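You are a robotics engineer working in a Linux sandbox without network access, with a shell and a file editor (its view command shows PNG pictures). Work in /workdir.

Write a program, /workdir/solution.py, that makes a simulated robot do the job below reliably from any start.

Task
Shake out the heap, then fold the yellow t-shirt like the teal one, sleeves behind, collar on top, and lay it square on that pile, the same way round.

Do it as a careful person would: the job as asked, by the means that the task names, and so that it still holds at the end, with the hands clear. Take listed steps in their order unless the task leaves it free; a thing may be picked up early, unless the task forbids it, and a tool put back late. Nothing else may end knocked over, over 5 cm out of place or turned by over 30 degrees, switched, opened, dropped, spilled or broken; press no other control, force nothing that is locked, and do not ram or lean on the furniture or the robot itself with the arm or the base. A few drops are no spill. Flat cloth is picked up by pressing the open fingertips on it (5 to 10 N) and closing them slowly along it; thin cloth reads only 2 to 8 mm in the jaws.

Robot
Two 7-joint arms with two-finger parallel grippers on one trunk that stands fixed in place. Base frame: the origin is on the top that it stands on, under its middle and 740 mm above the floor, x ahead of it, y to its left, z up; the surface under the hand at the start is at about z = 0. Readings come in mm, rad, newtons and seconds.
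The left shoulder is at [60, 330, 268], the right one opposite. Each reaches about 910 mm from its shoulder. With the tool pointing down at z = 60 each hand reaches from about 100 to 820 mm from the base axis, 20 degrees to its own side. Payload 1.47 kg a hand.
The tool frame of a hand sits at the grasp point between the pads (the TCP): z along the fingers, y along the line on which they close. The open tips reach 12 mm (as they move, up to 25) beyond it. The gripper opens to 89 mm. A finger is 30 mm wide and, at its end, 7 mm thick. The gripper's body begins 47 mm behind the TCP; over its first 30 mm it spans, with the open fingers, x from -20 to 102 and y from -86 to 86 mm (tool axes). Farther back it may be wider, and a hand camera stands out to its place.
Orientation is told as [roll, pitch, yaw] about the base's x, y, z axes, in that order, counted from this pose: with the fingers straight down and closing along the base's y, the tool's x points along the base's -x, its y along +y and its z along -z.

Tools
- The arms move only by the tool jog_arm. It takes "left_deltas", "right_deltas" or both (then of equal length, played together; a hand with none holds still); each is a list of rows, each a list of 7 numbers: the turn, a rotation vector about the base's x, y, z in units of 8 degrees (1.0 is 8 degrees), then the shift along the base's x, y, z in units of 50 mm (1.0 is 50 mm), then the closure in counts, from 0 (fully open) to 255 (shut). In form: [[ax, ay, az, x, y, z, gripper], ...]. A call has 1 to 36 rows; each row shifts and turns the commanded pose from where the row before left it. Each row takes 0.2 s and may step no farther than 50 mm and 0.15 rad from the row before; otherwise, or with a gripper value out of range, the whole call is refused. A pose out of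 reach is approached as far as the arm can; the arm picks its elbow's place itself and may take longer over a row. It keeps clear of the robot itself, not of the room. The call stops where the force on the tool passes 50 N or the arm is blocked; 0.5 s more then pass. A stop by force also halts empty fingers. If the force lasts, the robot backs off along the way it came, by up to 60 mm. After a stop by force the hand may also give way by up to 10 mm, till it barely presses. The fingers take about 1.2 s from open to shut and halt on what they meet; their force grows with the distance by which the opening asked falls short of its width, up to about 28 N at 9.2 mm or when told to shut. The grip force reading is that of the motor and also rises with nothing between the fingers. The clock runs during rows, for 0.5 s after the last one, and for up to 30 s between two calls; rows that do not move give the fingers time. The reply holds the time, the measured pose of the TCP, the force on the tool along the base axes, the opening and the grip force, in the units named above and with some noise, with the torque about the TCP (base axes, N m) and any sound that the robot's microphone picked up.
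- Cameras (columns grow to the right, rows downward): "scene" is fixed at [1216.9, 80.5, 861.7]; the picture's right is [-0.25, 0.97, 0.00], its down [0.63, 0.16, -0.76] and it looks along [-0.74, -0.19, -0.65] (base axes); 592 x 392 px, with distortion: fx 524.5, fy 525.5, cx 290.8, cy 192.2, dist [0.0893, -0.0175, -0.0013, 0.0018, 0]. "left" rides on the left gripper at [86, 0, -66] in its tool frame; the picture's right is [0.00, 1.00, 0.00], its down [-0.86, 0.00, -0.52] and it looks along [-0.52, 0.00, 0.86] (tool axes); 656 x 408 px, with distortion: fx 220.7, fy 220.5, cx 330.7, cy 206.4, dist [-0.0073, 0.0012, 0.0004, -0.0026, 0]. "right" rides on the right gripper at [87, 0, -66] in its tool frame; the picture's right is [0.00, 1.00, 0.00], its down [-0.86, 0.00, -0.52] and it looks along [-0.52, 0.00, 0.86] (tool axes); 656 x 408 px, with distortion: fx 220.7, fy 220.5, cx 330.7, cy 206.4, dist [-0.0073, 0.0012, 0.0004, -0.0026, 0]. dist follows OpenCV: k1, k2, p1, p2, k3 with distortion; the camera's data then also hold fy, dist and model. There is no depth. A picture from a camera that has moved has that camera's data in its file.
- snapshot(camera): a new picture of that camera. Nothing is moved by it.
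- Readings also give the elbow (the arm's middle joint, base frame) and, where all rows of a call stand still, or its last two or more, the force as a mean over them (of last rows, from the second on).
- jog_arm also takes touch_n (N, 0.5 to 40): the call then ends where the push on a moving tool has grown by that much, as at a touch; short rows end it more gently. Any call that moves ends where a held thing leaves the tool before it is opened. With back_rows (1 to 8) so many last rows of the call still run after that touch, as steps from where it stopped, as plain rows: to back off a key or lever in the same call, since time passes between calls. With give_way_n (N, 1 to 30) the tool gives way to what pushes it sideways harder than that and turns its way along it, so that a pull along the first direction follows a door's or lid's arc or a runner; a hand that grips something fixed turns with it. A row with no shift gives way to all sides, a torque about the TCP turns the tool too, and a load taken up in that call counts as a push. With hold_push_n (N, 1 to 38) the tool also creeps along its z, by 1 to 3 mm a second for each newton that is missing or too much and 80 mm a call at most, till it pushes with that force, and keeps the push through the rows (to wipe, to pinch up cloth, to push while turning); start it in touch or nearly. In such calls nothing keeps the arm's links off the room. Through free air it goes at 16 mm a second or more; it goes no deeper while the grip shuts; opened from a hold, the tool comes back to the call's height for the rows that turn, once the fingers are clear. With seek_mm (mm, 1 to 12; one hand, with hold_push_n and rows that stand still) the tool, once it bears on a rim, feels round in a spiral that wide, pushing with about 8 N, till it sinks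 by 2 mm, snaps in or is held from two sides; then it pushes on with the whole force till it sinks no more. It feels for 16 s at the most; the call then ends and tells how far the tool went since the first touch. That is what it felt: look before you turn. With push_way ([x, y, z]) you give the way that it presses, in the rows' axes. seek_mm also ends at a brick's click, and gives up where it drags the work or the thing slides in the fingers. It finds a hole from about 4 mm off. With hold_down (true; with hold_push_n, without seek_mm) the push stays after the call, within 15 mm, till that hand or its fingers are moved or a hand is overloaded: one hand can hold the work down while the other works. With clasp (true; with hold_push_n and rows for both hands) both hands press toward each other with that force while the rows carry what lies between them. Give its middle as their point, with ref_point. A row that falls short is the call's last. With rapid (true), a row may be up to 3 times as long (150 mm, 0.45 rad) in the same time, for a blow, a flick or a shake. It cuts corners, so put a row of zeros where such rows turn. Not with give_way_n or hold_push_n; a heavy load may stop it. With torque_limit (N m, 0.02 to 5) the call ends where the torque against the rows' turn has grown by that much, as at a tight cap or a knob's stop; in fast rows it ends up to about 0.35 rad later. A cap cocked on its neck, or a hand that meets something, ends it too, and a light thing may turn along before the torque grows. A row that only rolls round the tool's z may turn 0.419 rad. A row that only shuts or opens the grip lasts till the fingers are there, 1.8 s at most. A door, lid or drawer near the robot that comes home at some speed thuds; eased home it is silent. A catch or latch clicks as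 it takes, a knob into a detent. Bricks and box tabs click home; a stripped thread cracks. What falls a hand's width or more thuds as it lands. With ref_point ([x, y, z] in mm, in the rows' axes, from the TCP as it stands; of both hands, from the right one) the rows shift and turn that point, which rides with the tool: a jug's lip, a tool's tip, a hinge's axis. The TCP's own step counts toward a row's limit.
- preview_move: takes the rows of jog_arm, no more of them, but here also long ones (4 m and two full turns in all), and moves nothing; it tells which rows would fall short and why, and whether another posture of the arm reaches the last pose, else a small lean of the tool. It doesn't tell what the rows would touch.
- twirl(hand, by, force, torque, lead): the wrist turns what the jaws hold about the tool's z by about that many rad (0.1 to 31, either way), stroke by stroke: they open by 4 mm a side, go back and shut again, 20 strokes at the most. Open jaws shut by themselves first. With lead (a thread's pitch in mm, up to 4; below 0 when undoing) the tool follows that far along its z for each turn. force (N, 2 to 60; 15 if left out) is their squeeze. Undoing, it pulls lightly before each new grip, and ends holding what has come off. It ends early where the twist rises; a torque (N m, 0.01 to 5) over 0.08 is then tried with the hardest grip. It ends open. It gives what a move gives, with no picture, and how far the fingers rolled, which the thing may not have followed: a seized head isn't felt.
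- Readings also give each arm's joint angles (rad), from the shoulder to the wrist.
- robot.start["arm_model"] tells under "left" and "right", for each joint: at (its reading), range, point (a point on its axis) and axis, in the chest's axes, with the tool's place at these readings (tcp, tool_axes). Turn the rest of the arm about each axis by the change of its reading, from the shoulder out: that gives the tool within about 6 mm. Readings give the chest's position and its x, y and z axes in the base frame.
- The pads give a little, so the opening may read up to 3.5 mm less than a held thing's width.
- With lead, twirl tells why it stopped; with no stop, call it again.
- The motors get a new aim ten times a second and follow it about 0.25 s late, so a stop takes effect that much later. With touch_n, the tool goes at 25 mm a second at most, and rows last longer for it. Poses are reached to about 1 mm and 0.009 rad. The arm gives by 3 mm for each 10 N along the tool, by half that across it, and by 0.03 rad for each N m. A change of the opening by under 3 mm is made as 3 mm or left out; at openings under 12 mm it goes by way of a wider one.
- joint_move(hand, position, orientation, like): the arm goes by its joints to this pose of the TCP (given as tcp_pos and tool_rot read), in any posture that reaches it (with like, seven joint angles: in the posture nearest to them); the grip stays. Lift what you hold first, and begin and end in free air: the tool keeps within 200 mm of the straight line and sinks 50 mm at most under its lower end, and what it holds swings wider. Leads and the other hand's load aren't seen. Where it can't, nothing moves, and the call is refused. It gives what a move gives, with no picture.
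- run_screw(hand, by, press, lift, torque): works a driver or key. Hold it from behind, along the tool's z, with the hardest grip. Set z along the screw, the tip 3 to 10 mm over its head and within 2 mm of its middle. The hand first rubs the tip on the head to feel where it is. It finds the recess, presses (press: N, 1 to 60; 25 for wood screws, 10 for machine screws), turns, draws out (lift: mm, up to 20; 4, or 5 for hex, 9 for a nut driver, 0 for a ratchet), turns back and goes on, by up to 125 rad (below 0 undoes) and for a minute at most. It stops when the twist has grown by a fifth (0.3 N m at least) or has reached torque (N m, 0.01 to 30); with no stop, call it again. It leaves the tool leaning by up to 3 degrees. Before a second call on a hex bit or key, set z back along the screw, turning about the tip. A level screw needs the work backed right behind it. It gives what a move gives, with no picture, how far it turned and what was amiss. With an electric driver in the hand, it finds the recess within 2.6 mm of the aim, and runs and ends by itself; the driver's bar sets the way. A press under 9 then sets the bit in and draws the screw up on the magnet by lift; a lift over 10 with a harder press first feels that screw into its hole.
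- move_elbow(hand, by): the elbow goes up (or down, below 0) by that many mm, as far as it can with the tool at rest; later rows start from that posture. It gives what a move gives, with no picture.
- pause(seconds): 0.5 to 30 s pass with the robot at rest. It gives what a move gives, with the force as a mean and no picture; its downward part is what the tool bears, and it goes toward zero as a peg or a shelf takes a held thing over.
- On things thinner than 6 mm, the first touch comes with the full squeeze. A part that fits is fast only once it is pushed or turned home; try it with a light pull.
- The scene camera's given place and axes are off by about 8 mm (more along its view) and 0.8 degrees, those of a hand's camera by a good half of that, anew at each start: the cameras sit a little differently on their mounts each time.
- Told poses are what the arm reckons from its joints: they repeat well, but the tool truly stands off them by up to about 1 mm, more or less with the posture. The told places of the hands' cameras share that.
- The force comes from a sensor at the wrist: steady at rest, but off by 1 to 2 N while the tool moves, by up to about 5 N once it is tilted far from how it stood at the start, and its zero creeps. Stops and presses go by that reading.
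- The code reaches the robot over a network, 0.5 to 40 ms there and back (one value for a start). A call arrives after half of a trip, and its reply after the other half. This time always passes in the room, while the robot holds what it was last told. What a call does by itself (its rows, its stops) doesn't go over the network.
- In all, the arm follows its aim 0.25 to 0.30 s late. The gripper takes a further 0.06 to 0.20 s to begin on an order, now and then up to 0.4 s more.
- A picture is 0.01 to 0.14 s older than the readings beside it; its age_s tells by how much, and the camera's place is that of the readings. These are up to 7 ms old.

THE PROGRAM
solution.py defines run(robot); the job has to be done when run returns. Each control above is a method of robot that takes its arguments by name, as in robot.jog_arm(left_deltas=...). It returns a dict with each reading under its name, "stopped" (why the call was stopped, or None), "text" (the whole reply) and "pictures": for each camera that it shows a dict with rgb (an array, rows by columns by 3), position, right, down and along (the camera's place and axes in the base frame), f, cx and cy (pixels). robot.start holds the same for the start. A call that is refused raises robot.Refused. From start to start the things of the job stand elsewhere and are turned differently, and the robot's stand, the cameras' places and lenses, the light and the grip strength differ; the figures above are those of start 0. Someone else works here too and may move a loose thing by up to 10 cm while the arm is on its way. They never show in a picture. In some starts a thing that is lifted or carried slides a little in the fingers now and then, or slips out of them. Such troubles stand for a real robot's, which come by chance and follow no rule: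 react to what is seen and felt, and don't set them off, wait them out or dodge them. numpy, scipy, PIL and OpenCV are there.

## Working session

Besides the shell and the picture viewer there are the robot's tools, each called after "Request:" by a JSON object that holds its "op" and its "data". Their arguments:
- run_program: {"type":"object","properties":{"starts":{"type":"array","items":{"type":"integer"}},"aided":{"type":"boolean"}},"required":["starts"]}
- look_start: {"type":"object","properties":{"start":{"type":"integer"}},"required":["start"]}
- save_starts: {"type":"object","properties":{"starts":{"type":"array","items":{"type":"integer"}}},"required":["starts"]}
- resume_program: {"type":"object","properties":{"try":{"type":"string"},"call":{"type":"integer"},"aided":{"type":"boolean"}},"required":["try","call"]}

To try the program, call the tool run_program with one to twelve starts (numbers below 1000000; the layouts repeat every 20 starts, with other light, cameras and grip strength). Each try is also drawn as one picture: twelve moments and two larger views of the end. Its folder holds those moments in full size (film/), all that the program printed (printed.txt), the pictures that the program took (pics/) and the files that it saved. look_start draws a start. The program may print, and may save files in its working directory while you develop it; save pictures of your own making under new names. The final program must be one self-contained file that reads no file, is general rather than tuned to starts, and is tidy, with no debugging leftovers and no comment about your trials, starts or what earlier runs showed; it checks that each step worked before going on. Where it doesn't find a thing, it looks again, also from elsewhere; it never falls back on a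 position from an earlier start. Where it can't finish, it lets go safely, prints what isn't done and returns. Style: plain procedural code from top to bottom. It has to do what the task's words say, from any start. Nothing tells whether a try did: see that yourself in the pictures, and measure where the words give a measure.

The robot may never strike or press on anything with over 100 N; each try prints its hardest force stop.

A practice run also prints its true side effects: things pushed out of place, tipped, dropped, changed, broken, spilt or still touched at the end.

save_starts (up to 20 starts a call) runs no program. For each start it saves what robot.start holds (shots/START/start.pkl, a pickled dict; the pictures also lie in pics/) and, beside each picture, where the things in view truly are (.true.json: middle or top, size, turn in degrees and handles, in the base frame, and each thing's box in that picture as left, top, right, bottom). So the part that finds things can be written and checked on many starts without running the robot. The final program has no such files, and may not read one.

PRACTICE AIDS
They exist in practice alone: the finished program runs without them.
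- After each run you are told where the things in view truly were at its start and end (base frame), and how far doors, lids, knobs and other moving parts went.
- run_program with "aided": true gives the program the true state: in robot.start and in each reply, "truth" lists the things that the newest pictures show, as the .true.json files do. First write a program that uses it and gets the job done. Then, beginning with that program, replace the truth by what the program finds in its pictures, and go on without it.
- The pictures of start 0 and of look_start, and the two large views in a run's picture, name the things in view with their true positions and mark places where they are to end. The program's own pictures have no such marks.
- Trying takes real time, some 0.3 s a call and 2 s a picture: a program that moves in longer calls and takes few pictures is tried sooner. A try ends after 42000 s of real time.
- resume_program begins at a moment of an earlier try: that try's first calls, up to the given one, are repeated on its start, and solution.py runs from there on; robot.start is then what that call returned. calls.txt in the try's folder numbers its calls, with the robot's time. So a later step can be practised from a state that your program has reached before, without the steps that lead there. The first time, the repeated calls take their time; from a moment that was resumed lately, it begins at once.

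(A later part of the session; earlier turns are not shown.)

Request:
{"op": "run_program", "data": {"starts": [101,102,104,106,108,110,111,112,114,115,117,119]}}

```text
start 101: the program ran to its end; ended at 305 s after 162 calls; force stops 0; side effects: none; picture: runs/030_start101/film.png
truly, at the start (base frame, mm): small yellow t-shirt middle [550.0, 3.0, 35.0], its own corners (two of the hem, then the upper outer ends) [[557.0, 47.0, 1.0], [577.0, -3.0, 2.0], [559.0, -113.0, 1.0], [492.0, 43.0, 1.0]], the middle of its top edge [549.0, -27.0, 56.0], 18% lying open; folded small teal t-shirt middle [450.0, -332.0, 31.0], turned 106.0 degrees; folded small red t-shirt middle [440.0, -344.0, 10.0], turned 103.0 degrees
truly, at the end (base frame, mm): small yellow t-shirt middle [454.0, -334.0, 55.0], its own corners (two of the hem, then the upper outer ends) [[365.0, -404.0, 51.0], [343.0, -332.0, 48.0], [433.0, -395.0, 52.0], [396.0, -306.0, 59.0]], the middle of its top edge [353.0, -363.0, 47.0], 26% lying open

start 102: the program ran to its end; ended at 490 s after 252 calls; force stops 0; side effects: none; picture: runs/030_start102/film.png
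truly, at the start (base frame, mm): small yellow t-shirt middle [550.0, 3.0, 35.0], its own corners (two of the hem, then the upper outer ends) [[557.0, 47.0, 1.0], [577.0, -3.0, 2.0], [559.0, -113.0, 1.0], [492.0, 43.0, 1.0]], the middle of its top edge [549.0, -27.0, 56.0], 18% lying open; folded small teal t-shirt middle [487.0, -392.0, 31.0], turned 82.0 degrees; folded small red t-shirt middle [477.0, -388.0, 10.0], turned 80.0 degrees
truly, at the end (base frame, mm): small yellow t-shirt middle [499.0, -377.0, 59.0], its own corners (two of the hem, then the upper outer ends) [[418.0, -409.0, 51.0], [407.0, -358.0, 45.0], [469.0, -421.0, 70.0], [462.0, -354.0, 69.0]], the middle of its top edge [404.0, -359.0, 46.0], 24% lying open

start 104: the program ran to its end; ended at 366 s after 193 calls; force stops 0; side effects: none; picture: runs/030_start104/film.png
truly, at the start (base frame, mm): small yellow t-shirt middle [553.0, -1.0, 32.0], its own corners (two of the hem, then the upper outer ends) [[474.0, -6.0, 1.0], [546.0, 3.0, 1.0], [602.0, -99.0, 1.0], [498.0, 76.0, 1.0]], the middle of its top edge [637.0, -23.0, 5.0], 21% lying open; folded small teal t-shirt middle [575.0, -336.0, 31.0], turned 99.0 degrees; folded small red t-shirt middle [564.0, -348.0, 10.0], turned 97.0 degrees; blue shorts middle [578.0, 359.0, 9.0], its own corners (two of the hem, then the upper outer ends) [[516.0, 541.0, 5.0], [501.0, 521.0, 13.0], [423.0, 408.0, 2.0], [424.0, 418.0, 14.0]], the middle of its top edge [420.0, 228.0, 17.0], 33% lying open
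truly, at the end (base frame, mm): small yellow t-shirt middle [584.0, -333.0, 56.0], its own corners (two of the hem, then the upper outer ends) [[493.0, -391.0, 43.0], [479.0, -316.0, 51.0], [542.0, -366.0, 53.0], [536.0, -287.0, 59.0]], the middle of its top edge [478.0, -336.0, 46.0], 26% lying open

start 106: the program ran to its end; ended at 419 s after 230 calls; force stops 0; side effects: none; picture: runs/030_start106/film.png
truly, at the start (base frame, mm): small yellow t-shirt middle [547.0, -19.0, 32.0], its own corners (two of the hem, then the upper outer ends) [[626.0, -15.0, 1.0], [554.0, -24.0, 1.0], [498.0, 79.0, 1.0], [602.0, -96.0, 1.0]], the middle of its top edge [463.0, 3.0, 5.0], 21% lying open; folded small teal t-shirt middle [540.0, -458.0, 31.0], turned 85.0 degrees; folded small red t-shirt middle [530.0, -455.0, 10.0], turned 82.0 degrees; blue shorts middle [578.0, 359.0, 9.0], its own corners (two of the hem, then the upper outer ends) [[516.0, 541.0, 5.0], [501.0, 522.0, 13.0], [423.0, 408.0, 2.0], [424.0, 418.0, 14.0]], the middle of its top edge [420.0, 228.0, 17.0], 33% lying open
truly, at the end (base frame, mm): small yellow t-shirt middle [562.0, -449.0, 55.0], its own corners (two of the hem, then the upper outer ends) [[453.0, -491.0, 57.0], [453.0, -417.0, 55.0], [526.0, -455.0, 52.0], [517.0, -420.0, 58.0]], the middle of its top edge [465.0, -442.0, 54.0], 27% lying open

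start 108: the program ran to its end; ended at 355 s after 210 calls; force stops 0; side effects: none; picture: runs/030_start108/film.png
truly, at the start (base frame, mm): small yellow t-shirt middle [553.0, -1.0, 32.0], its own corners (two of the hem, then the upper outer ends) [[474.0, -6.0, 1.0], [546.0, 3.0, 1.0], [602.0, -99.0, 1.0], [498.0, 76.0, 1.0]], the middle of its top edge [637.0, -23.0, 5.0], 21% lying open; blue shorts middle [578.0, 359.0, 9.0], its own corners (two of the hem, then the upper outer ends) [[516.0, 541.0, 5.0], [501.0, 521.0, 13.0], [423.0, 408.0, 2.0], [424.0, 418.0, 14.0]], the middle of its top edge [420.0, 228.0, 17.0], 33% lying open; folded small teal t-shirt middle [549.0, -434.0, 31.0], turned 113.0 degrees; folded small red t-shirt middle [542.0, -442.0, 10.0], turned 110.0 degrees
truly, at the end (base frame, mm): small yellow t-shirt middle [555.0, -425.0, 55.0], its own corners (two of the hem, then the upper outer ends) [[494.0, -519.0, 54.0], [443.0, -419.0, 46.0], [536.0, -494.0, 63.0], [488.0, -420.0, 61.0]], the middle of its top edge [456.0, -467.0, 43.0], 27% lying open

start 110: the program ran to its end; ended at 371 s after 222 calls; force stops 0; side effects: none; picture: runs/030_start110/film.png
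truly, at the start (base frame, mm): small yellow t-shirt middle [553.0, -1.0, 32.0], its own corners (two of the hem, then the upper outer ends) [[474.0, -6.0, 1.0], [546.0, 3.0, 1.0], [602.0, -99.0, 1.0], [498.0, 76.0, 1.0]], the middle of its top edge [637.0, -23.0, 5.0], 21% lying open; folded small teal t-shirt middle [526.0, -364.0, 31.0], turned 122.0 degrees; folded small red t-shirt middle [521.0, -369.0, 10.0], turned 119.0 degrees; blue shorts middle [578.0, 359.0, 9.0], its own corners (two of the hem, then the upper outer ends) [[516.0, 541.0, 5.0], [501.0, 521.0, 13.0], [423.0, 408.0, 2.0], [424.0, 418.0, 14.0]], the middle of its top edge [420.0, 228.0, 17.0], 33% lying open
truly, at the end (base frame, mm): small yellow t-shirt middle [527.0, -360.0, 56.0], its own corners (two of the hem, then the upper outer ends) [[454.0, -440.0, 49.0], [426.0, -397.0, 51.0], [516.0, -425.0, 59.0], [464.0, -365.0, 68.0]], the middle of its top edge [437.0, -403.0, 56.0], 26% lying open

start 111: the program ran to its end; ended at 365 s after 193 calls; force stops 0; side effects: none; picture: runs/030_start111/film.png
truly, at the start (base frame, mm): small yellow t-shirt middle [553.0, -1.0, 32.0], its own corners (two of the hem, then the upper outer ends) [[474.0, -6.0, 1.0], [546.0, 3.0, 1.0], [602.0, -99.0, 1.0], [498.0, 76.0, 1.0]], the middle of its top edge [637.0, -23.0, 5.0], 21% lying open; folded small teal t-shirt middle [485.0, -363.0, 31.0], turned 85.0 degrees; folded small red t-shirt middle [475.0, -361.0, 10.0], turned 82.0 degrees
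truly, at the end (base frame, mm): small yellow t-shirt middle [492.0, -363.0, 57.0], its own corners (two of the hem, then the upper outer ends) [[403.0, -386.0, 52.0], [385.0, -321.0, 46.0], [451.0, -396.0, 57.0], [460.0, -308.0, 58.0]], the middle of its top edge [389.0, -352.0, 48.0], 25% lying open

start 112: the program ran to its end; ended at 432 s after 235 calls; force stops 0; side effects: none; picture: runs/030_start112/film.png
truly, at the start (base frame, mm): small yellow t-shirt middle [550.0, -23.0, 35.0], its own corners (two of the hem, then the upper outer ends) [[543.0, -67.0, 1.0], [523.0, -17.0, 2.0], [541.0, 93.0, 1.0], [608.0, -63.0, 1.0]], the middle of its top edge [551.0, 7.0, 56.0], 18% lying open; folded small teal t-shirt middle [523.0, -356.0, 31.0], turned 86.0 degrees; folded small red t-shirt middle [513.0, -355.0, 10.0], turned 84.0 degrees
truly, at the end (base frame, mm): small yellow t-shirt middle [528.0, -355.0, 57.0], its own corners (two of the hem, then the upper outer ends) [[446.0, -384.0, 66.0], [416.0, -303.0, 53.0], [489.0, -408.0, 62.0], [490.0, -317.0, 65.0]], the middle of its top edge [437.0, -337.0, 59.0], 24% lying open

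start 114: the program ran to its end; ended at 367 s after 191 calls; force stops 0; side effects: none; picture: runs/030_start114/film.png
truly, at the start (base frame, mm): small yellow t-shirt middle [550.0, -23.0, 35.0], its own corners (two of the hem, then the upper outer ends) [[543.0, -67.0, 1.0], [523.0, -17.0, 2.0], [541.0, 93.0, 1.0], [608.0, -63.0, 1.0]], the middle of its top edge [551.0, 7.0, 56.0], 18% lying open; folded small teal t-shirt middle [462.0, -425.0, 31.0], turned 118.0 degrees; folded small red t-shirt middle [456.0, -430.0, 10.0], turned 115.0 degrees
truly, at the end (base frame, mm): small yellow t-shirt middle [462.0, -420.0, 55.0], its own corners (two of the hem, then the upper outer ends) [[383.0, -511.0, 62.0], [340.0, -429.0, 53.0], [426.0, -474.0, 59.0], [415.0, -419.0, 60.0]], the middle of its top edge [373.0, -470.0, 55.0], 27% lying open

start 115: the program ran to its end; ended at 431 s after 230 calls; force stops 0; side effects: none; picture: runs/030_start115/film.png
truly, at the start (base frame, mm): small yellow t-shirt middle [547.0, -19.0, 32.0], its own corners (two of the hem, then the upper outer ends) [[626.0, -15.0, 1.0], [554.0, -24.0, 1.0], [498.0, 79.0, 1.0], [602.0, -96.0, 1.0]], the middle of its top edge [463.0, 3.0, 5.0], 21% lying open; folded small teal t-shirt middle [582.0, -399.0, 31.0], turned 113.0 degrees; folded small red t-shirt middle [574.0, -407.0, 10.0], turned 110.0 degrees; blue shorts middle [578.0, 359.0, 9.0], its own corners (two of the hem, then the upper outer ends) [[516.0, 541.0, 5.0], [501.0, 521.0, 13.0], [423.0, 408.0, 2.0], [424.0, 418.0, 14.0]], the middle of its top edge [420.0, 228.0, 17.0], 33% lying open
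truly, at the end (base frame, mm): small yellow t-shirt middle [586.0, -388.0, 55.0], its own corners (two of the hem, then the upper outer ends) [[517.0, -484.0, 62.0], [468.0, -383.0, 49.0], [562.0, -438.0, 47.0], [520.0, -406.0, 56.0]], the middle of its top edge [488.0, -426.0, 49.0], 28% lying open

start 117: the program ran to its end; ended at 428 s after 235 calls; force stops 0; side effects: none; picture: runs/030_start117/film.png
truly, at the start (base frame, mm): small yellow t-shirt middle [550.0, 3.0, 35.0], its own corners (two of the hem, then the upper outer ends) [[557.0, 47.0, 1.0], [577.0, -3.0, 2.0], [559.0, -113.0, 1.0], [492.0, 43.0, 1.0]], the middle of its top edge [549.0, -27.0, 56.0], 18% lying open; folded small teal t-shirt middle [605.0, -418.0, 31.0], turned 122.0 degrees; folded small red t-shirt middle [600.0, -423.0, 10.0], turned 119.0 degrees
truly, at the end (base frame, mm): small yellow t-shirt middle [607.0, -403.0, 58.0], its own corners (two of the hem, then the upper outer ends) [[545.0, -483.0, 62.0], [488.0, -436.0, 51.0], [591.0, -451.0, 50.0], [549.0, -380.0, 69.0]], the middle of its top edge [520.0, -447.0, 64.0], 25% lying open

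start 119: the program ran to its end; ended at 507 s after 270 calls; force stops 0; side effects: none; picture: runs/030_start119/film.png
truly, at the start (base frame, mm): small yellow t-shirt middle [547.0, -19.0, 32.0], its own corners (two of the hem, then the upper outer ends) [[626.0, -15.0, 1.0], [554.0, -24.0, 1.0], [498.0, 79.0, 1.0], [602.0, -96.0, 1.0]], the middle of its top edge [463.0, 3.0, 5.0], 21% lying open; folded small teal t-shirt middle [613.0, -378.0, 31.0], turned 78.0 degrees; folded small red t-shirt middle [603.0, -377.0, 10.0], turned 75.0 degrees; blue shorts middle [578.0, 359.0, 9.0], its own corners (two of the hem, then the upper outer ends) [[516.0, 541.0, 5.0], [501.0, 522.0, 13.0], [423.0, 408.0, 2.0], [424.0, 418.0, 14.0]], the middle of its top edge [420.0, 228.0, 17.0], 33% lying open
truly, at the end (base frame, mm): small yellow t-shirt middle [629.0, -371.0, 54.0], its own corners (two of the hem, then the upper outer ends) [[504.0, -418.0, 56.0], [526.0, -314.0, 51.0], [590.0, -414.0, 49.0], [594.0, -316.0, 61.0]], the middle of its top edge [535.0, -338.0, 52.0], 27% lying open
```

```bash
cd /workdir; python dev/una.py 030 | sed 's/  */ /g' | cut -c1-110; tail -n 5 runs/030_start*/printed.txt | grep -v '^$'
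```

```text
030_start101 pile 453 -329 197 207 172 first 453 -329 197
 edges 105 92 116 105 size 221 197 widths 162 171 179 191 196 untidy 0.93 
 edges 107 92 114 97 size 221 190 widths 163 171 178 183 189 untidy 0.53 
030_start102 pile 493 -359 174 208 173 first 490 -391 173
 edges 109 106 107 85 size 216 190 widths 161 165 176 188 183 untidy 0.94 
 edges 109 97 108 85 size 217 181 widths 161 166 174 180 173 untidy 0.53 
 edges 109 91 109 91 size 218 182 widths 162 167 175 181 174 untidy 0.53 back at 494 -375 175
030_start104 pile 578 -336 190 211 175 first 578 -336 190
 edges 113 105 109 93 size 222 197 widths 170 178 185 193 192 untidy 0.80 
 edges 113 96 108 93 size 221 189 widths 171 178 185 187 182 untidy 0.47 
030_start106 pile 554 -305 177 207 173 first 543 -457 176
 edges 112 98 104 107 size 216 205 widths 172 178 192 202 192 untidy 1.04 
 edges 111 95 106 94 size 217 190 widths 173 177 188 188 180 untidy 0.41 
 edges 108 95 108 95 size 216 190 widths 173 177 186 187 184 untidy 0.42 back at 556 -448 181
030_start108 pile 537 -395 204 209 174 first 553 -433 203
 edges 111 94 113 111 size 224 204 widths 169 176 190 201 202 untidy 1.23 
 edges 110 94 114 101 size 224 196 widths 170 176 188 190 192 untidy 0.60 
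 edges 111 94 114 101 size 224 195 widths 170 177 188 191 190 untidy 0.57 
 edges 112 97 112 97 size 225 195 widths 169 177 188 192 190 untidy 0.41 back at 552 -427 205
030_start110 pile 528 -364 213 208 174 first 528 -364 213
 edges 106 98 112 97 size 218 195 widths 166 172 182 192 189 untidy 0.46 
 edges 105 97 112 94 size 217 192 widths 165 172 182 187 187 untidy 0.39 
030_start111 pile 490 -363 175 209 174 first 489 -363 175
 edges 110 96 112 93 size 222 189 widths 160 161 171 185 187 untidy 0.62 
 edges 110 95 111 93 size 222 188 widths 160 162 172 184 187 untidy 0.58 
030_start112 pile 526 -356 178 205 171 first 526 -356 178
 edges 107 101 110 93 size 217 194 widths 154 160 172 188 192 untidy 0.74 
 edges 107 95 110 93 size 217 188 widths 155 159 173 183 187 untidy 0.63 
030_start114 pile 465 -424 208 210 174 first 465 -424 208
 edges 108 106 116 104 size 224 211 widths 174 183 196 205 210 untidy 1.06 
 edges 106 98 116 98 size 223 196 widths 175 182 190 186 194 untidy 0.47 
030_start115 pile 573 -370 204 214 178 first 584 -397 204
 edges 115 104 115 114 size 231 218 widths 185 191 203 215 215 untidy 1.31 
 edges 115 101 118 101 size 233 202 widths 186 192 199 198 197 untidy 0.56 
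 edges 115 100 118 100 size 233 201 widths 187 191 199 196 193 untidy 0.50 
 edges 116 100 116 100 size 232 200 widths 187 192 199 197 193 untidy 0.47 back at 582 -387 205
030_start117 pile 582 -378 212 208 173 first 607 -417 212
 edges 114 102 111 90 size 225 191 widths 156 165 176 188 190 untidy 0.68 
 edges 113 96 111 90 size 223 186 widths 156 165 175 181 184 untidy 0.53 
 edges 112 93 112 93 size 223 186 widths 156 165 175 182 185 untidy 0.52 back at 604 -406 213
030_start119 pile 522 -324 168 209 174 first 616 -379 169
 edges 113 103 107 100 size 220 203 widths 167 174 188 201 199 untidy 0.77 
 edges 113 99 106 96 size 220 196 widths 167 175 186 192 192 untidy 0.54 
 edges 112 98 107 96 size 220 194 widths 167 174 185 190 190 untidy 0.52 
 edges 109 97 109 97 size 218 194 widths 167 173 185 188 192 untidy 0.50 back at 625 -371 169
==> runs/030_start101/printed.txt <==
==> runs/030_start102/printed.txt <==
==> runs/030_start104/printed.txt <==
==> runs/030_start106/printed.txt <==
==> runs/030_start108/printed.txt <==
==> runs/030_start110/printed.txt <==
==> runs/030_start111/printed.txt <==
==> runs/030_start112/printed.txt <==
==> runs/030_start114/printed.txt <==
==> runs/030_start115/printed.txt <==
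==> runs/030_start117/printed.txt <==
==> runs/030_start119/printed.txt <==
```

View /workdir/tmp/m0.png

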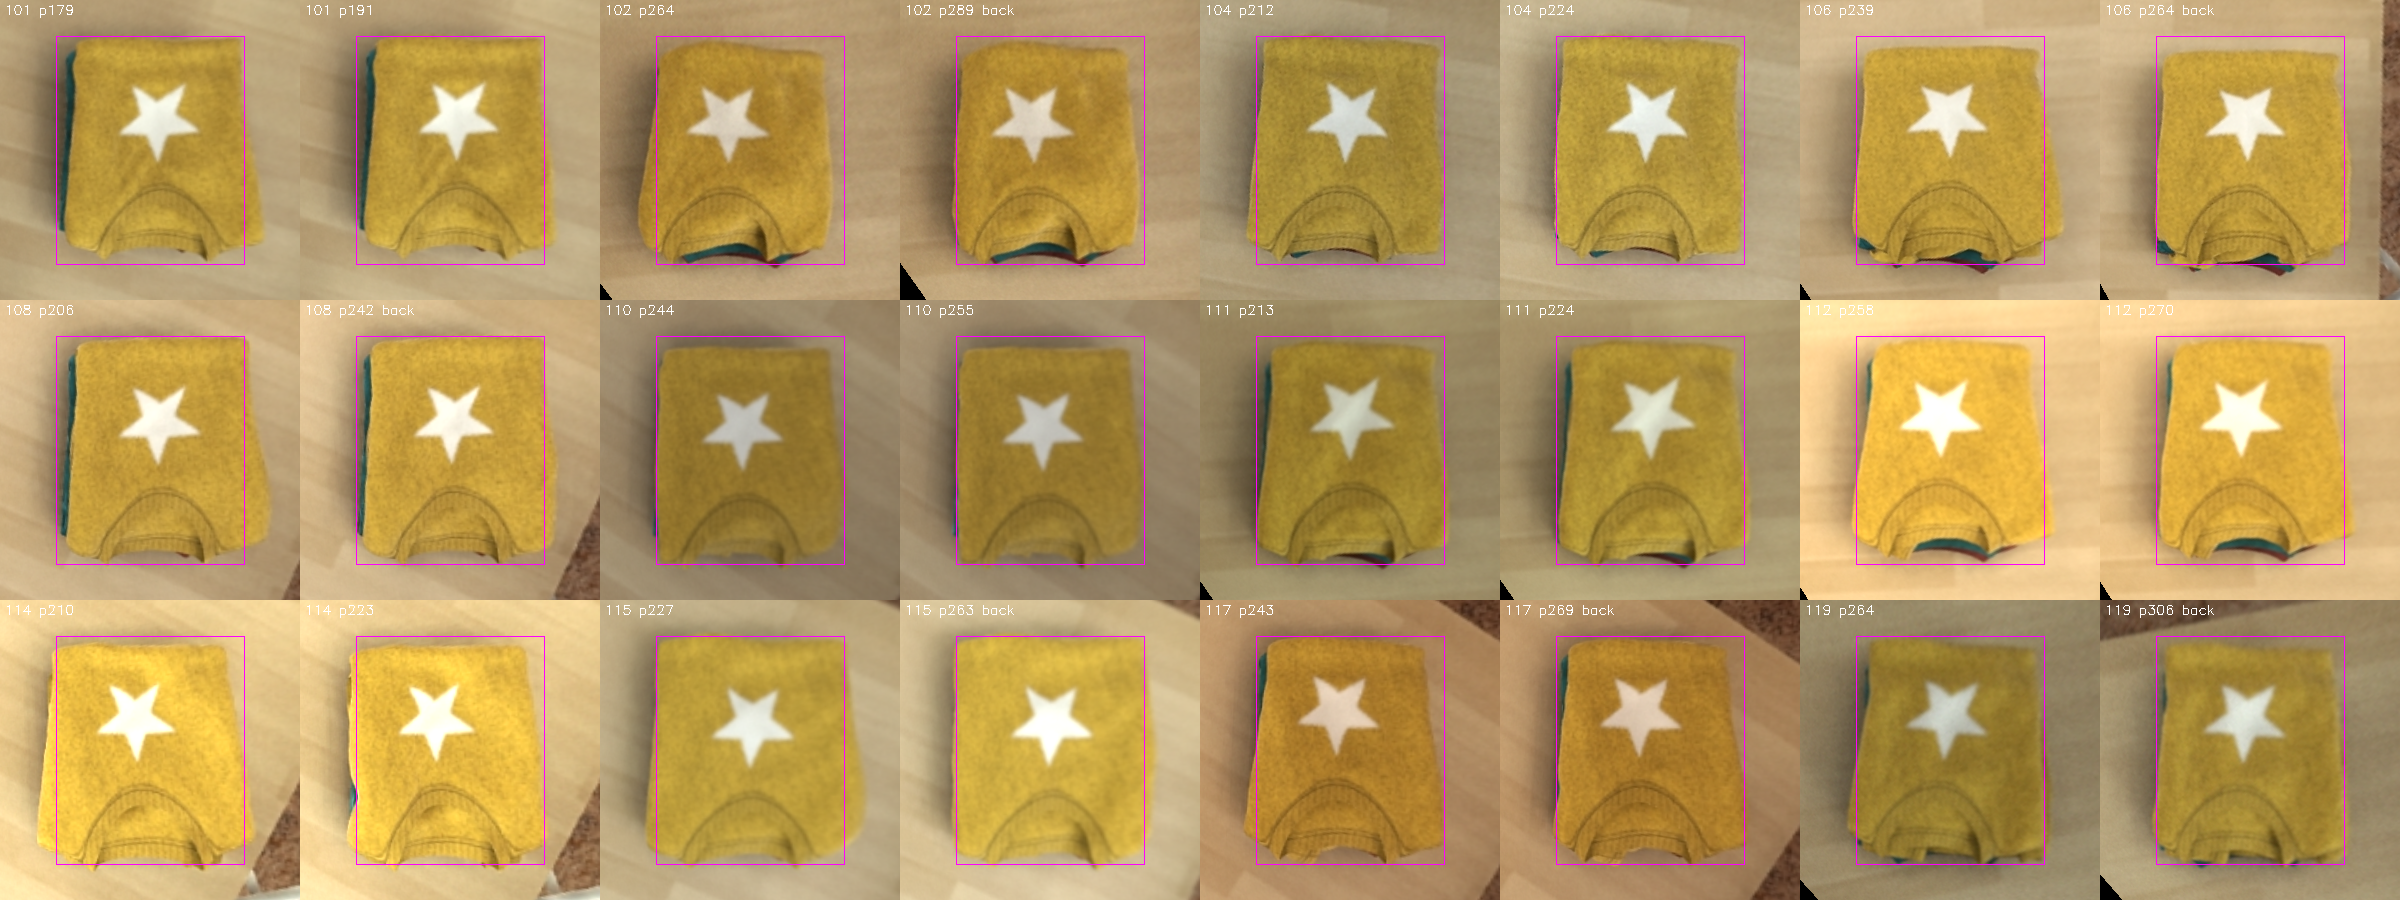

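```bash
cd /workdir; cmp solution.py runs/030_start119/solution.py && echo "same file as run 030"; grep -nE "VAR|open\(|truth|pickle|import" solution.py; grep -n "print(" solution.py
```

```text
same file as run 030
5:import itertools
7:import cv2
8:import numpy as np
9:from scipy import ndimage, optimize
10:from scipy.spatial.transform import Rotation
163:    others = view["others"] | now["others"] | (footprint(now["pile"]) if now["pile"] else False)
298:def footprint(pile):
733:            print("Trying again:", trouble)
890:    if again and again["size"].prod() > 0.9 * pile["size"].prod() and overlap(footprint(again), footprint(pile)) < 0.76:
1006:            print("That did not work:", trouble)
1015:        print("Not done: the pile is not back in its place;", trouble)
1019:        print("Not done: the yellow shirt does not lie neatly folded and square on the pile.")
```

View /workdir/runs/030_start119/film.png

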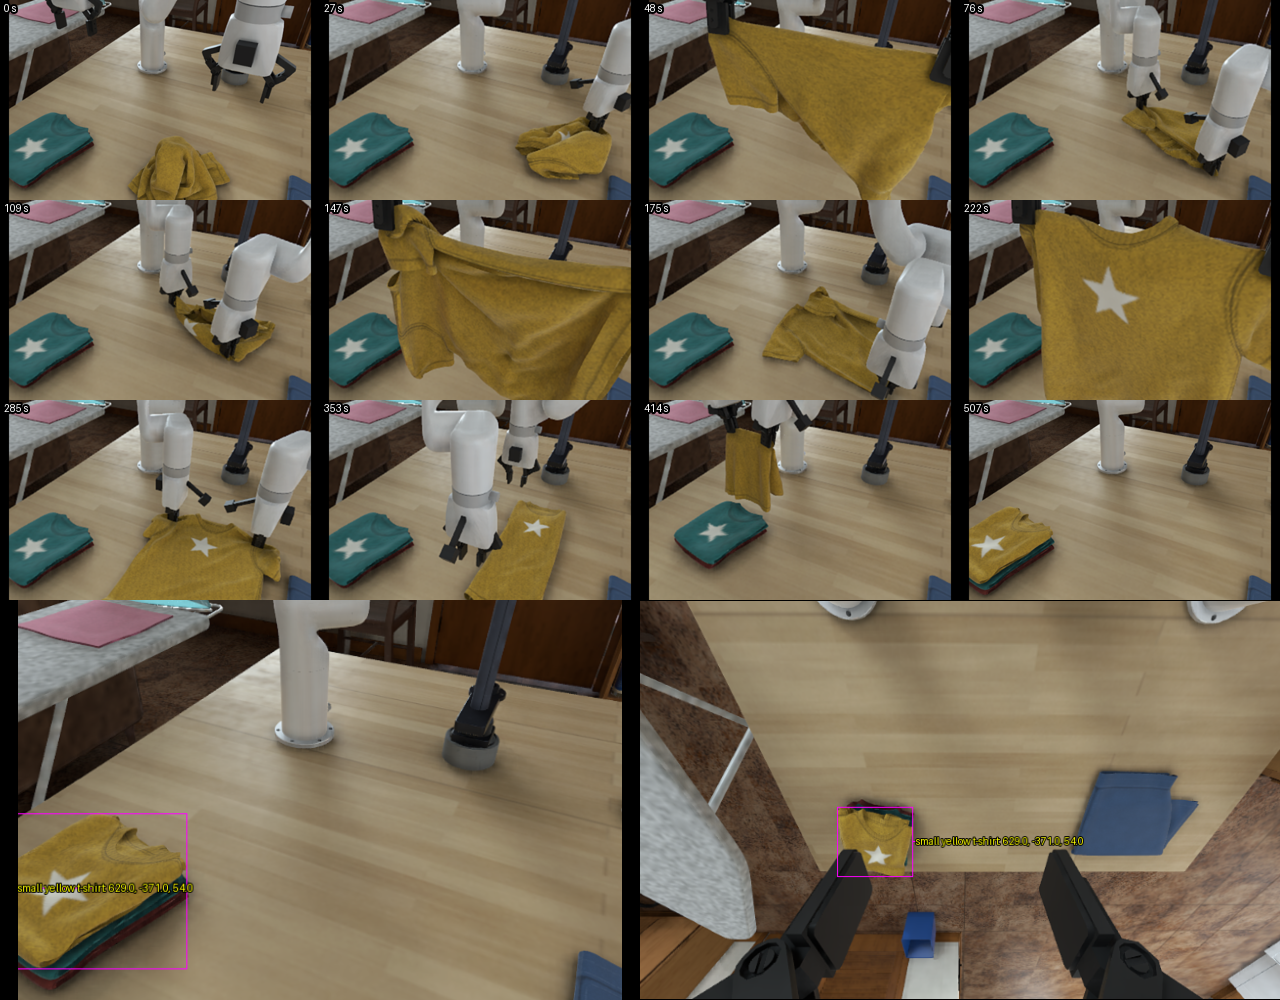

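```bash
cd /workdir && ls keep | tail -5 && (cmp solution.py keep/v21 2>/dev/null || cmp solution.py keep/v21/solution.py 2>/dev/null || cmp solution.py keep/v21.py) && echo same_as_v21; python3 -m py_compile solution.py && echo compiles; wc -l solution.py; grep -nE "open\(|pickle|imwrite|imread|np\.load|np\.save|truth" solution.py; for d in runs/030_*; do echo "== $d"; tail -n 2 $d/printed.txt; done
```

```text
v17
v18
v19
v20
v21
same_as_v21
compiles
1019 solution.py
== runs/030_start101
== runs/030_start102
== runs/030_start104
== runs/030_start106
== runs/030_start108
== runs/030_start110
== runs/030_start111
== runs/030_start112
== runs/030_start114
== runs/030_start115
== runs/030_start117
== runs/030_start119
```

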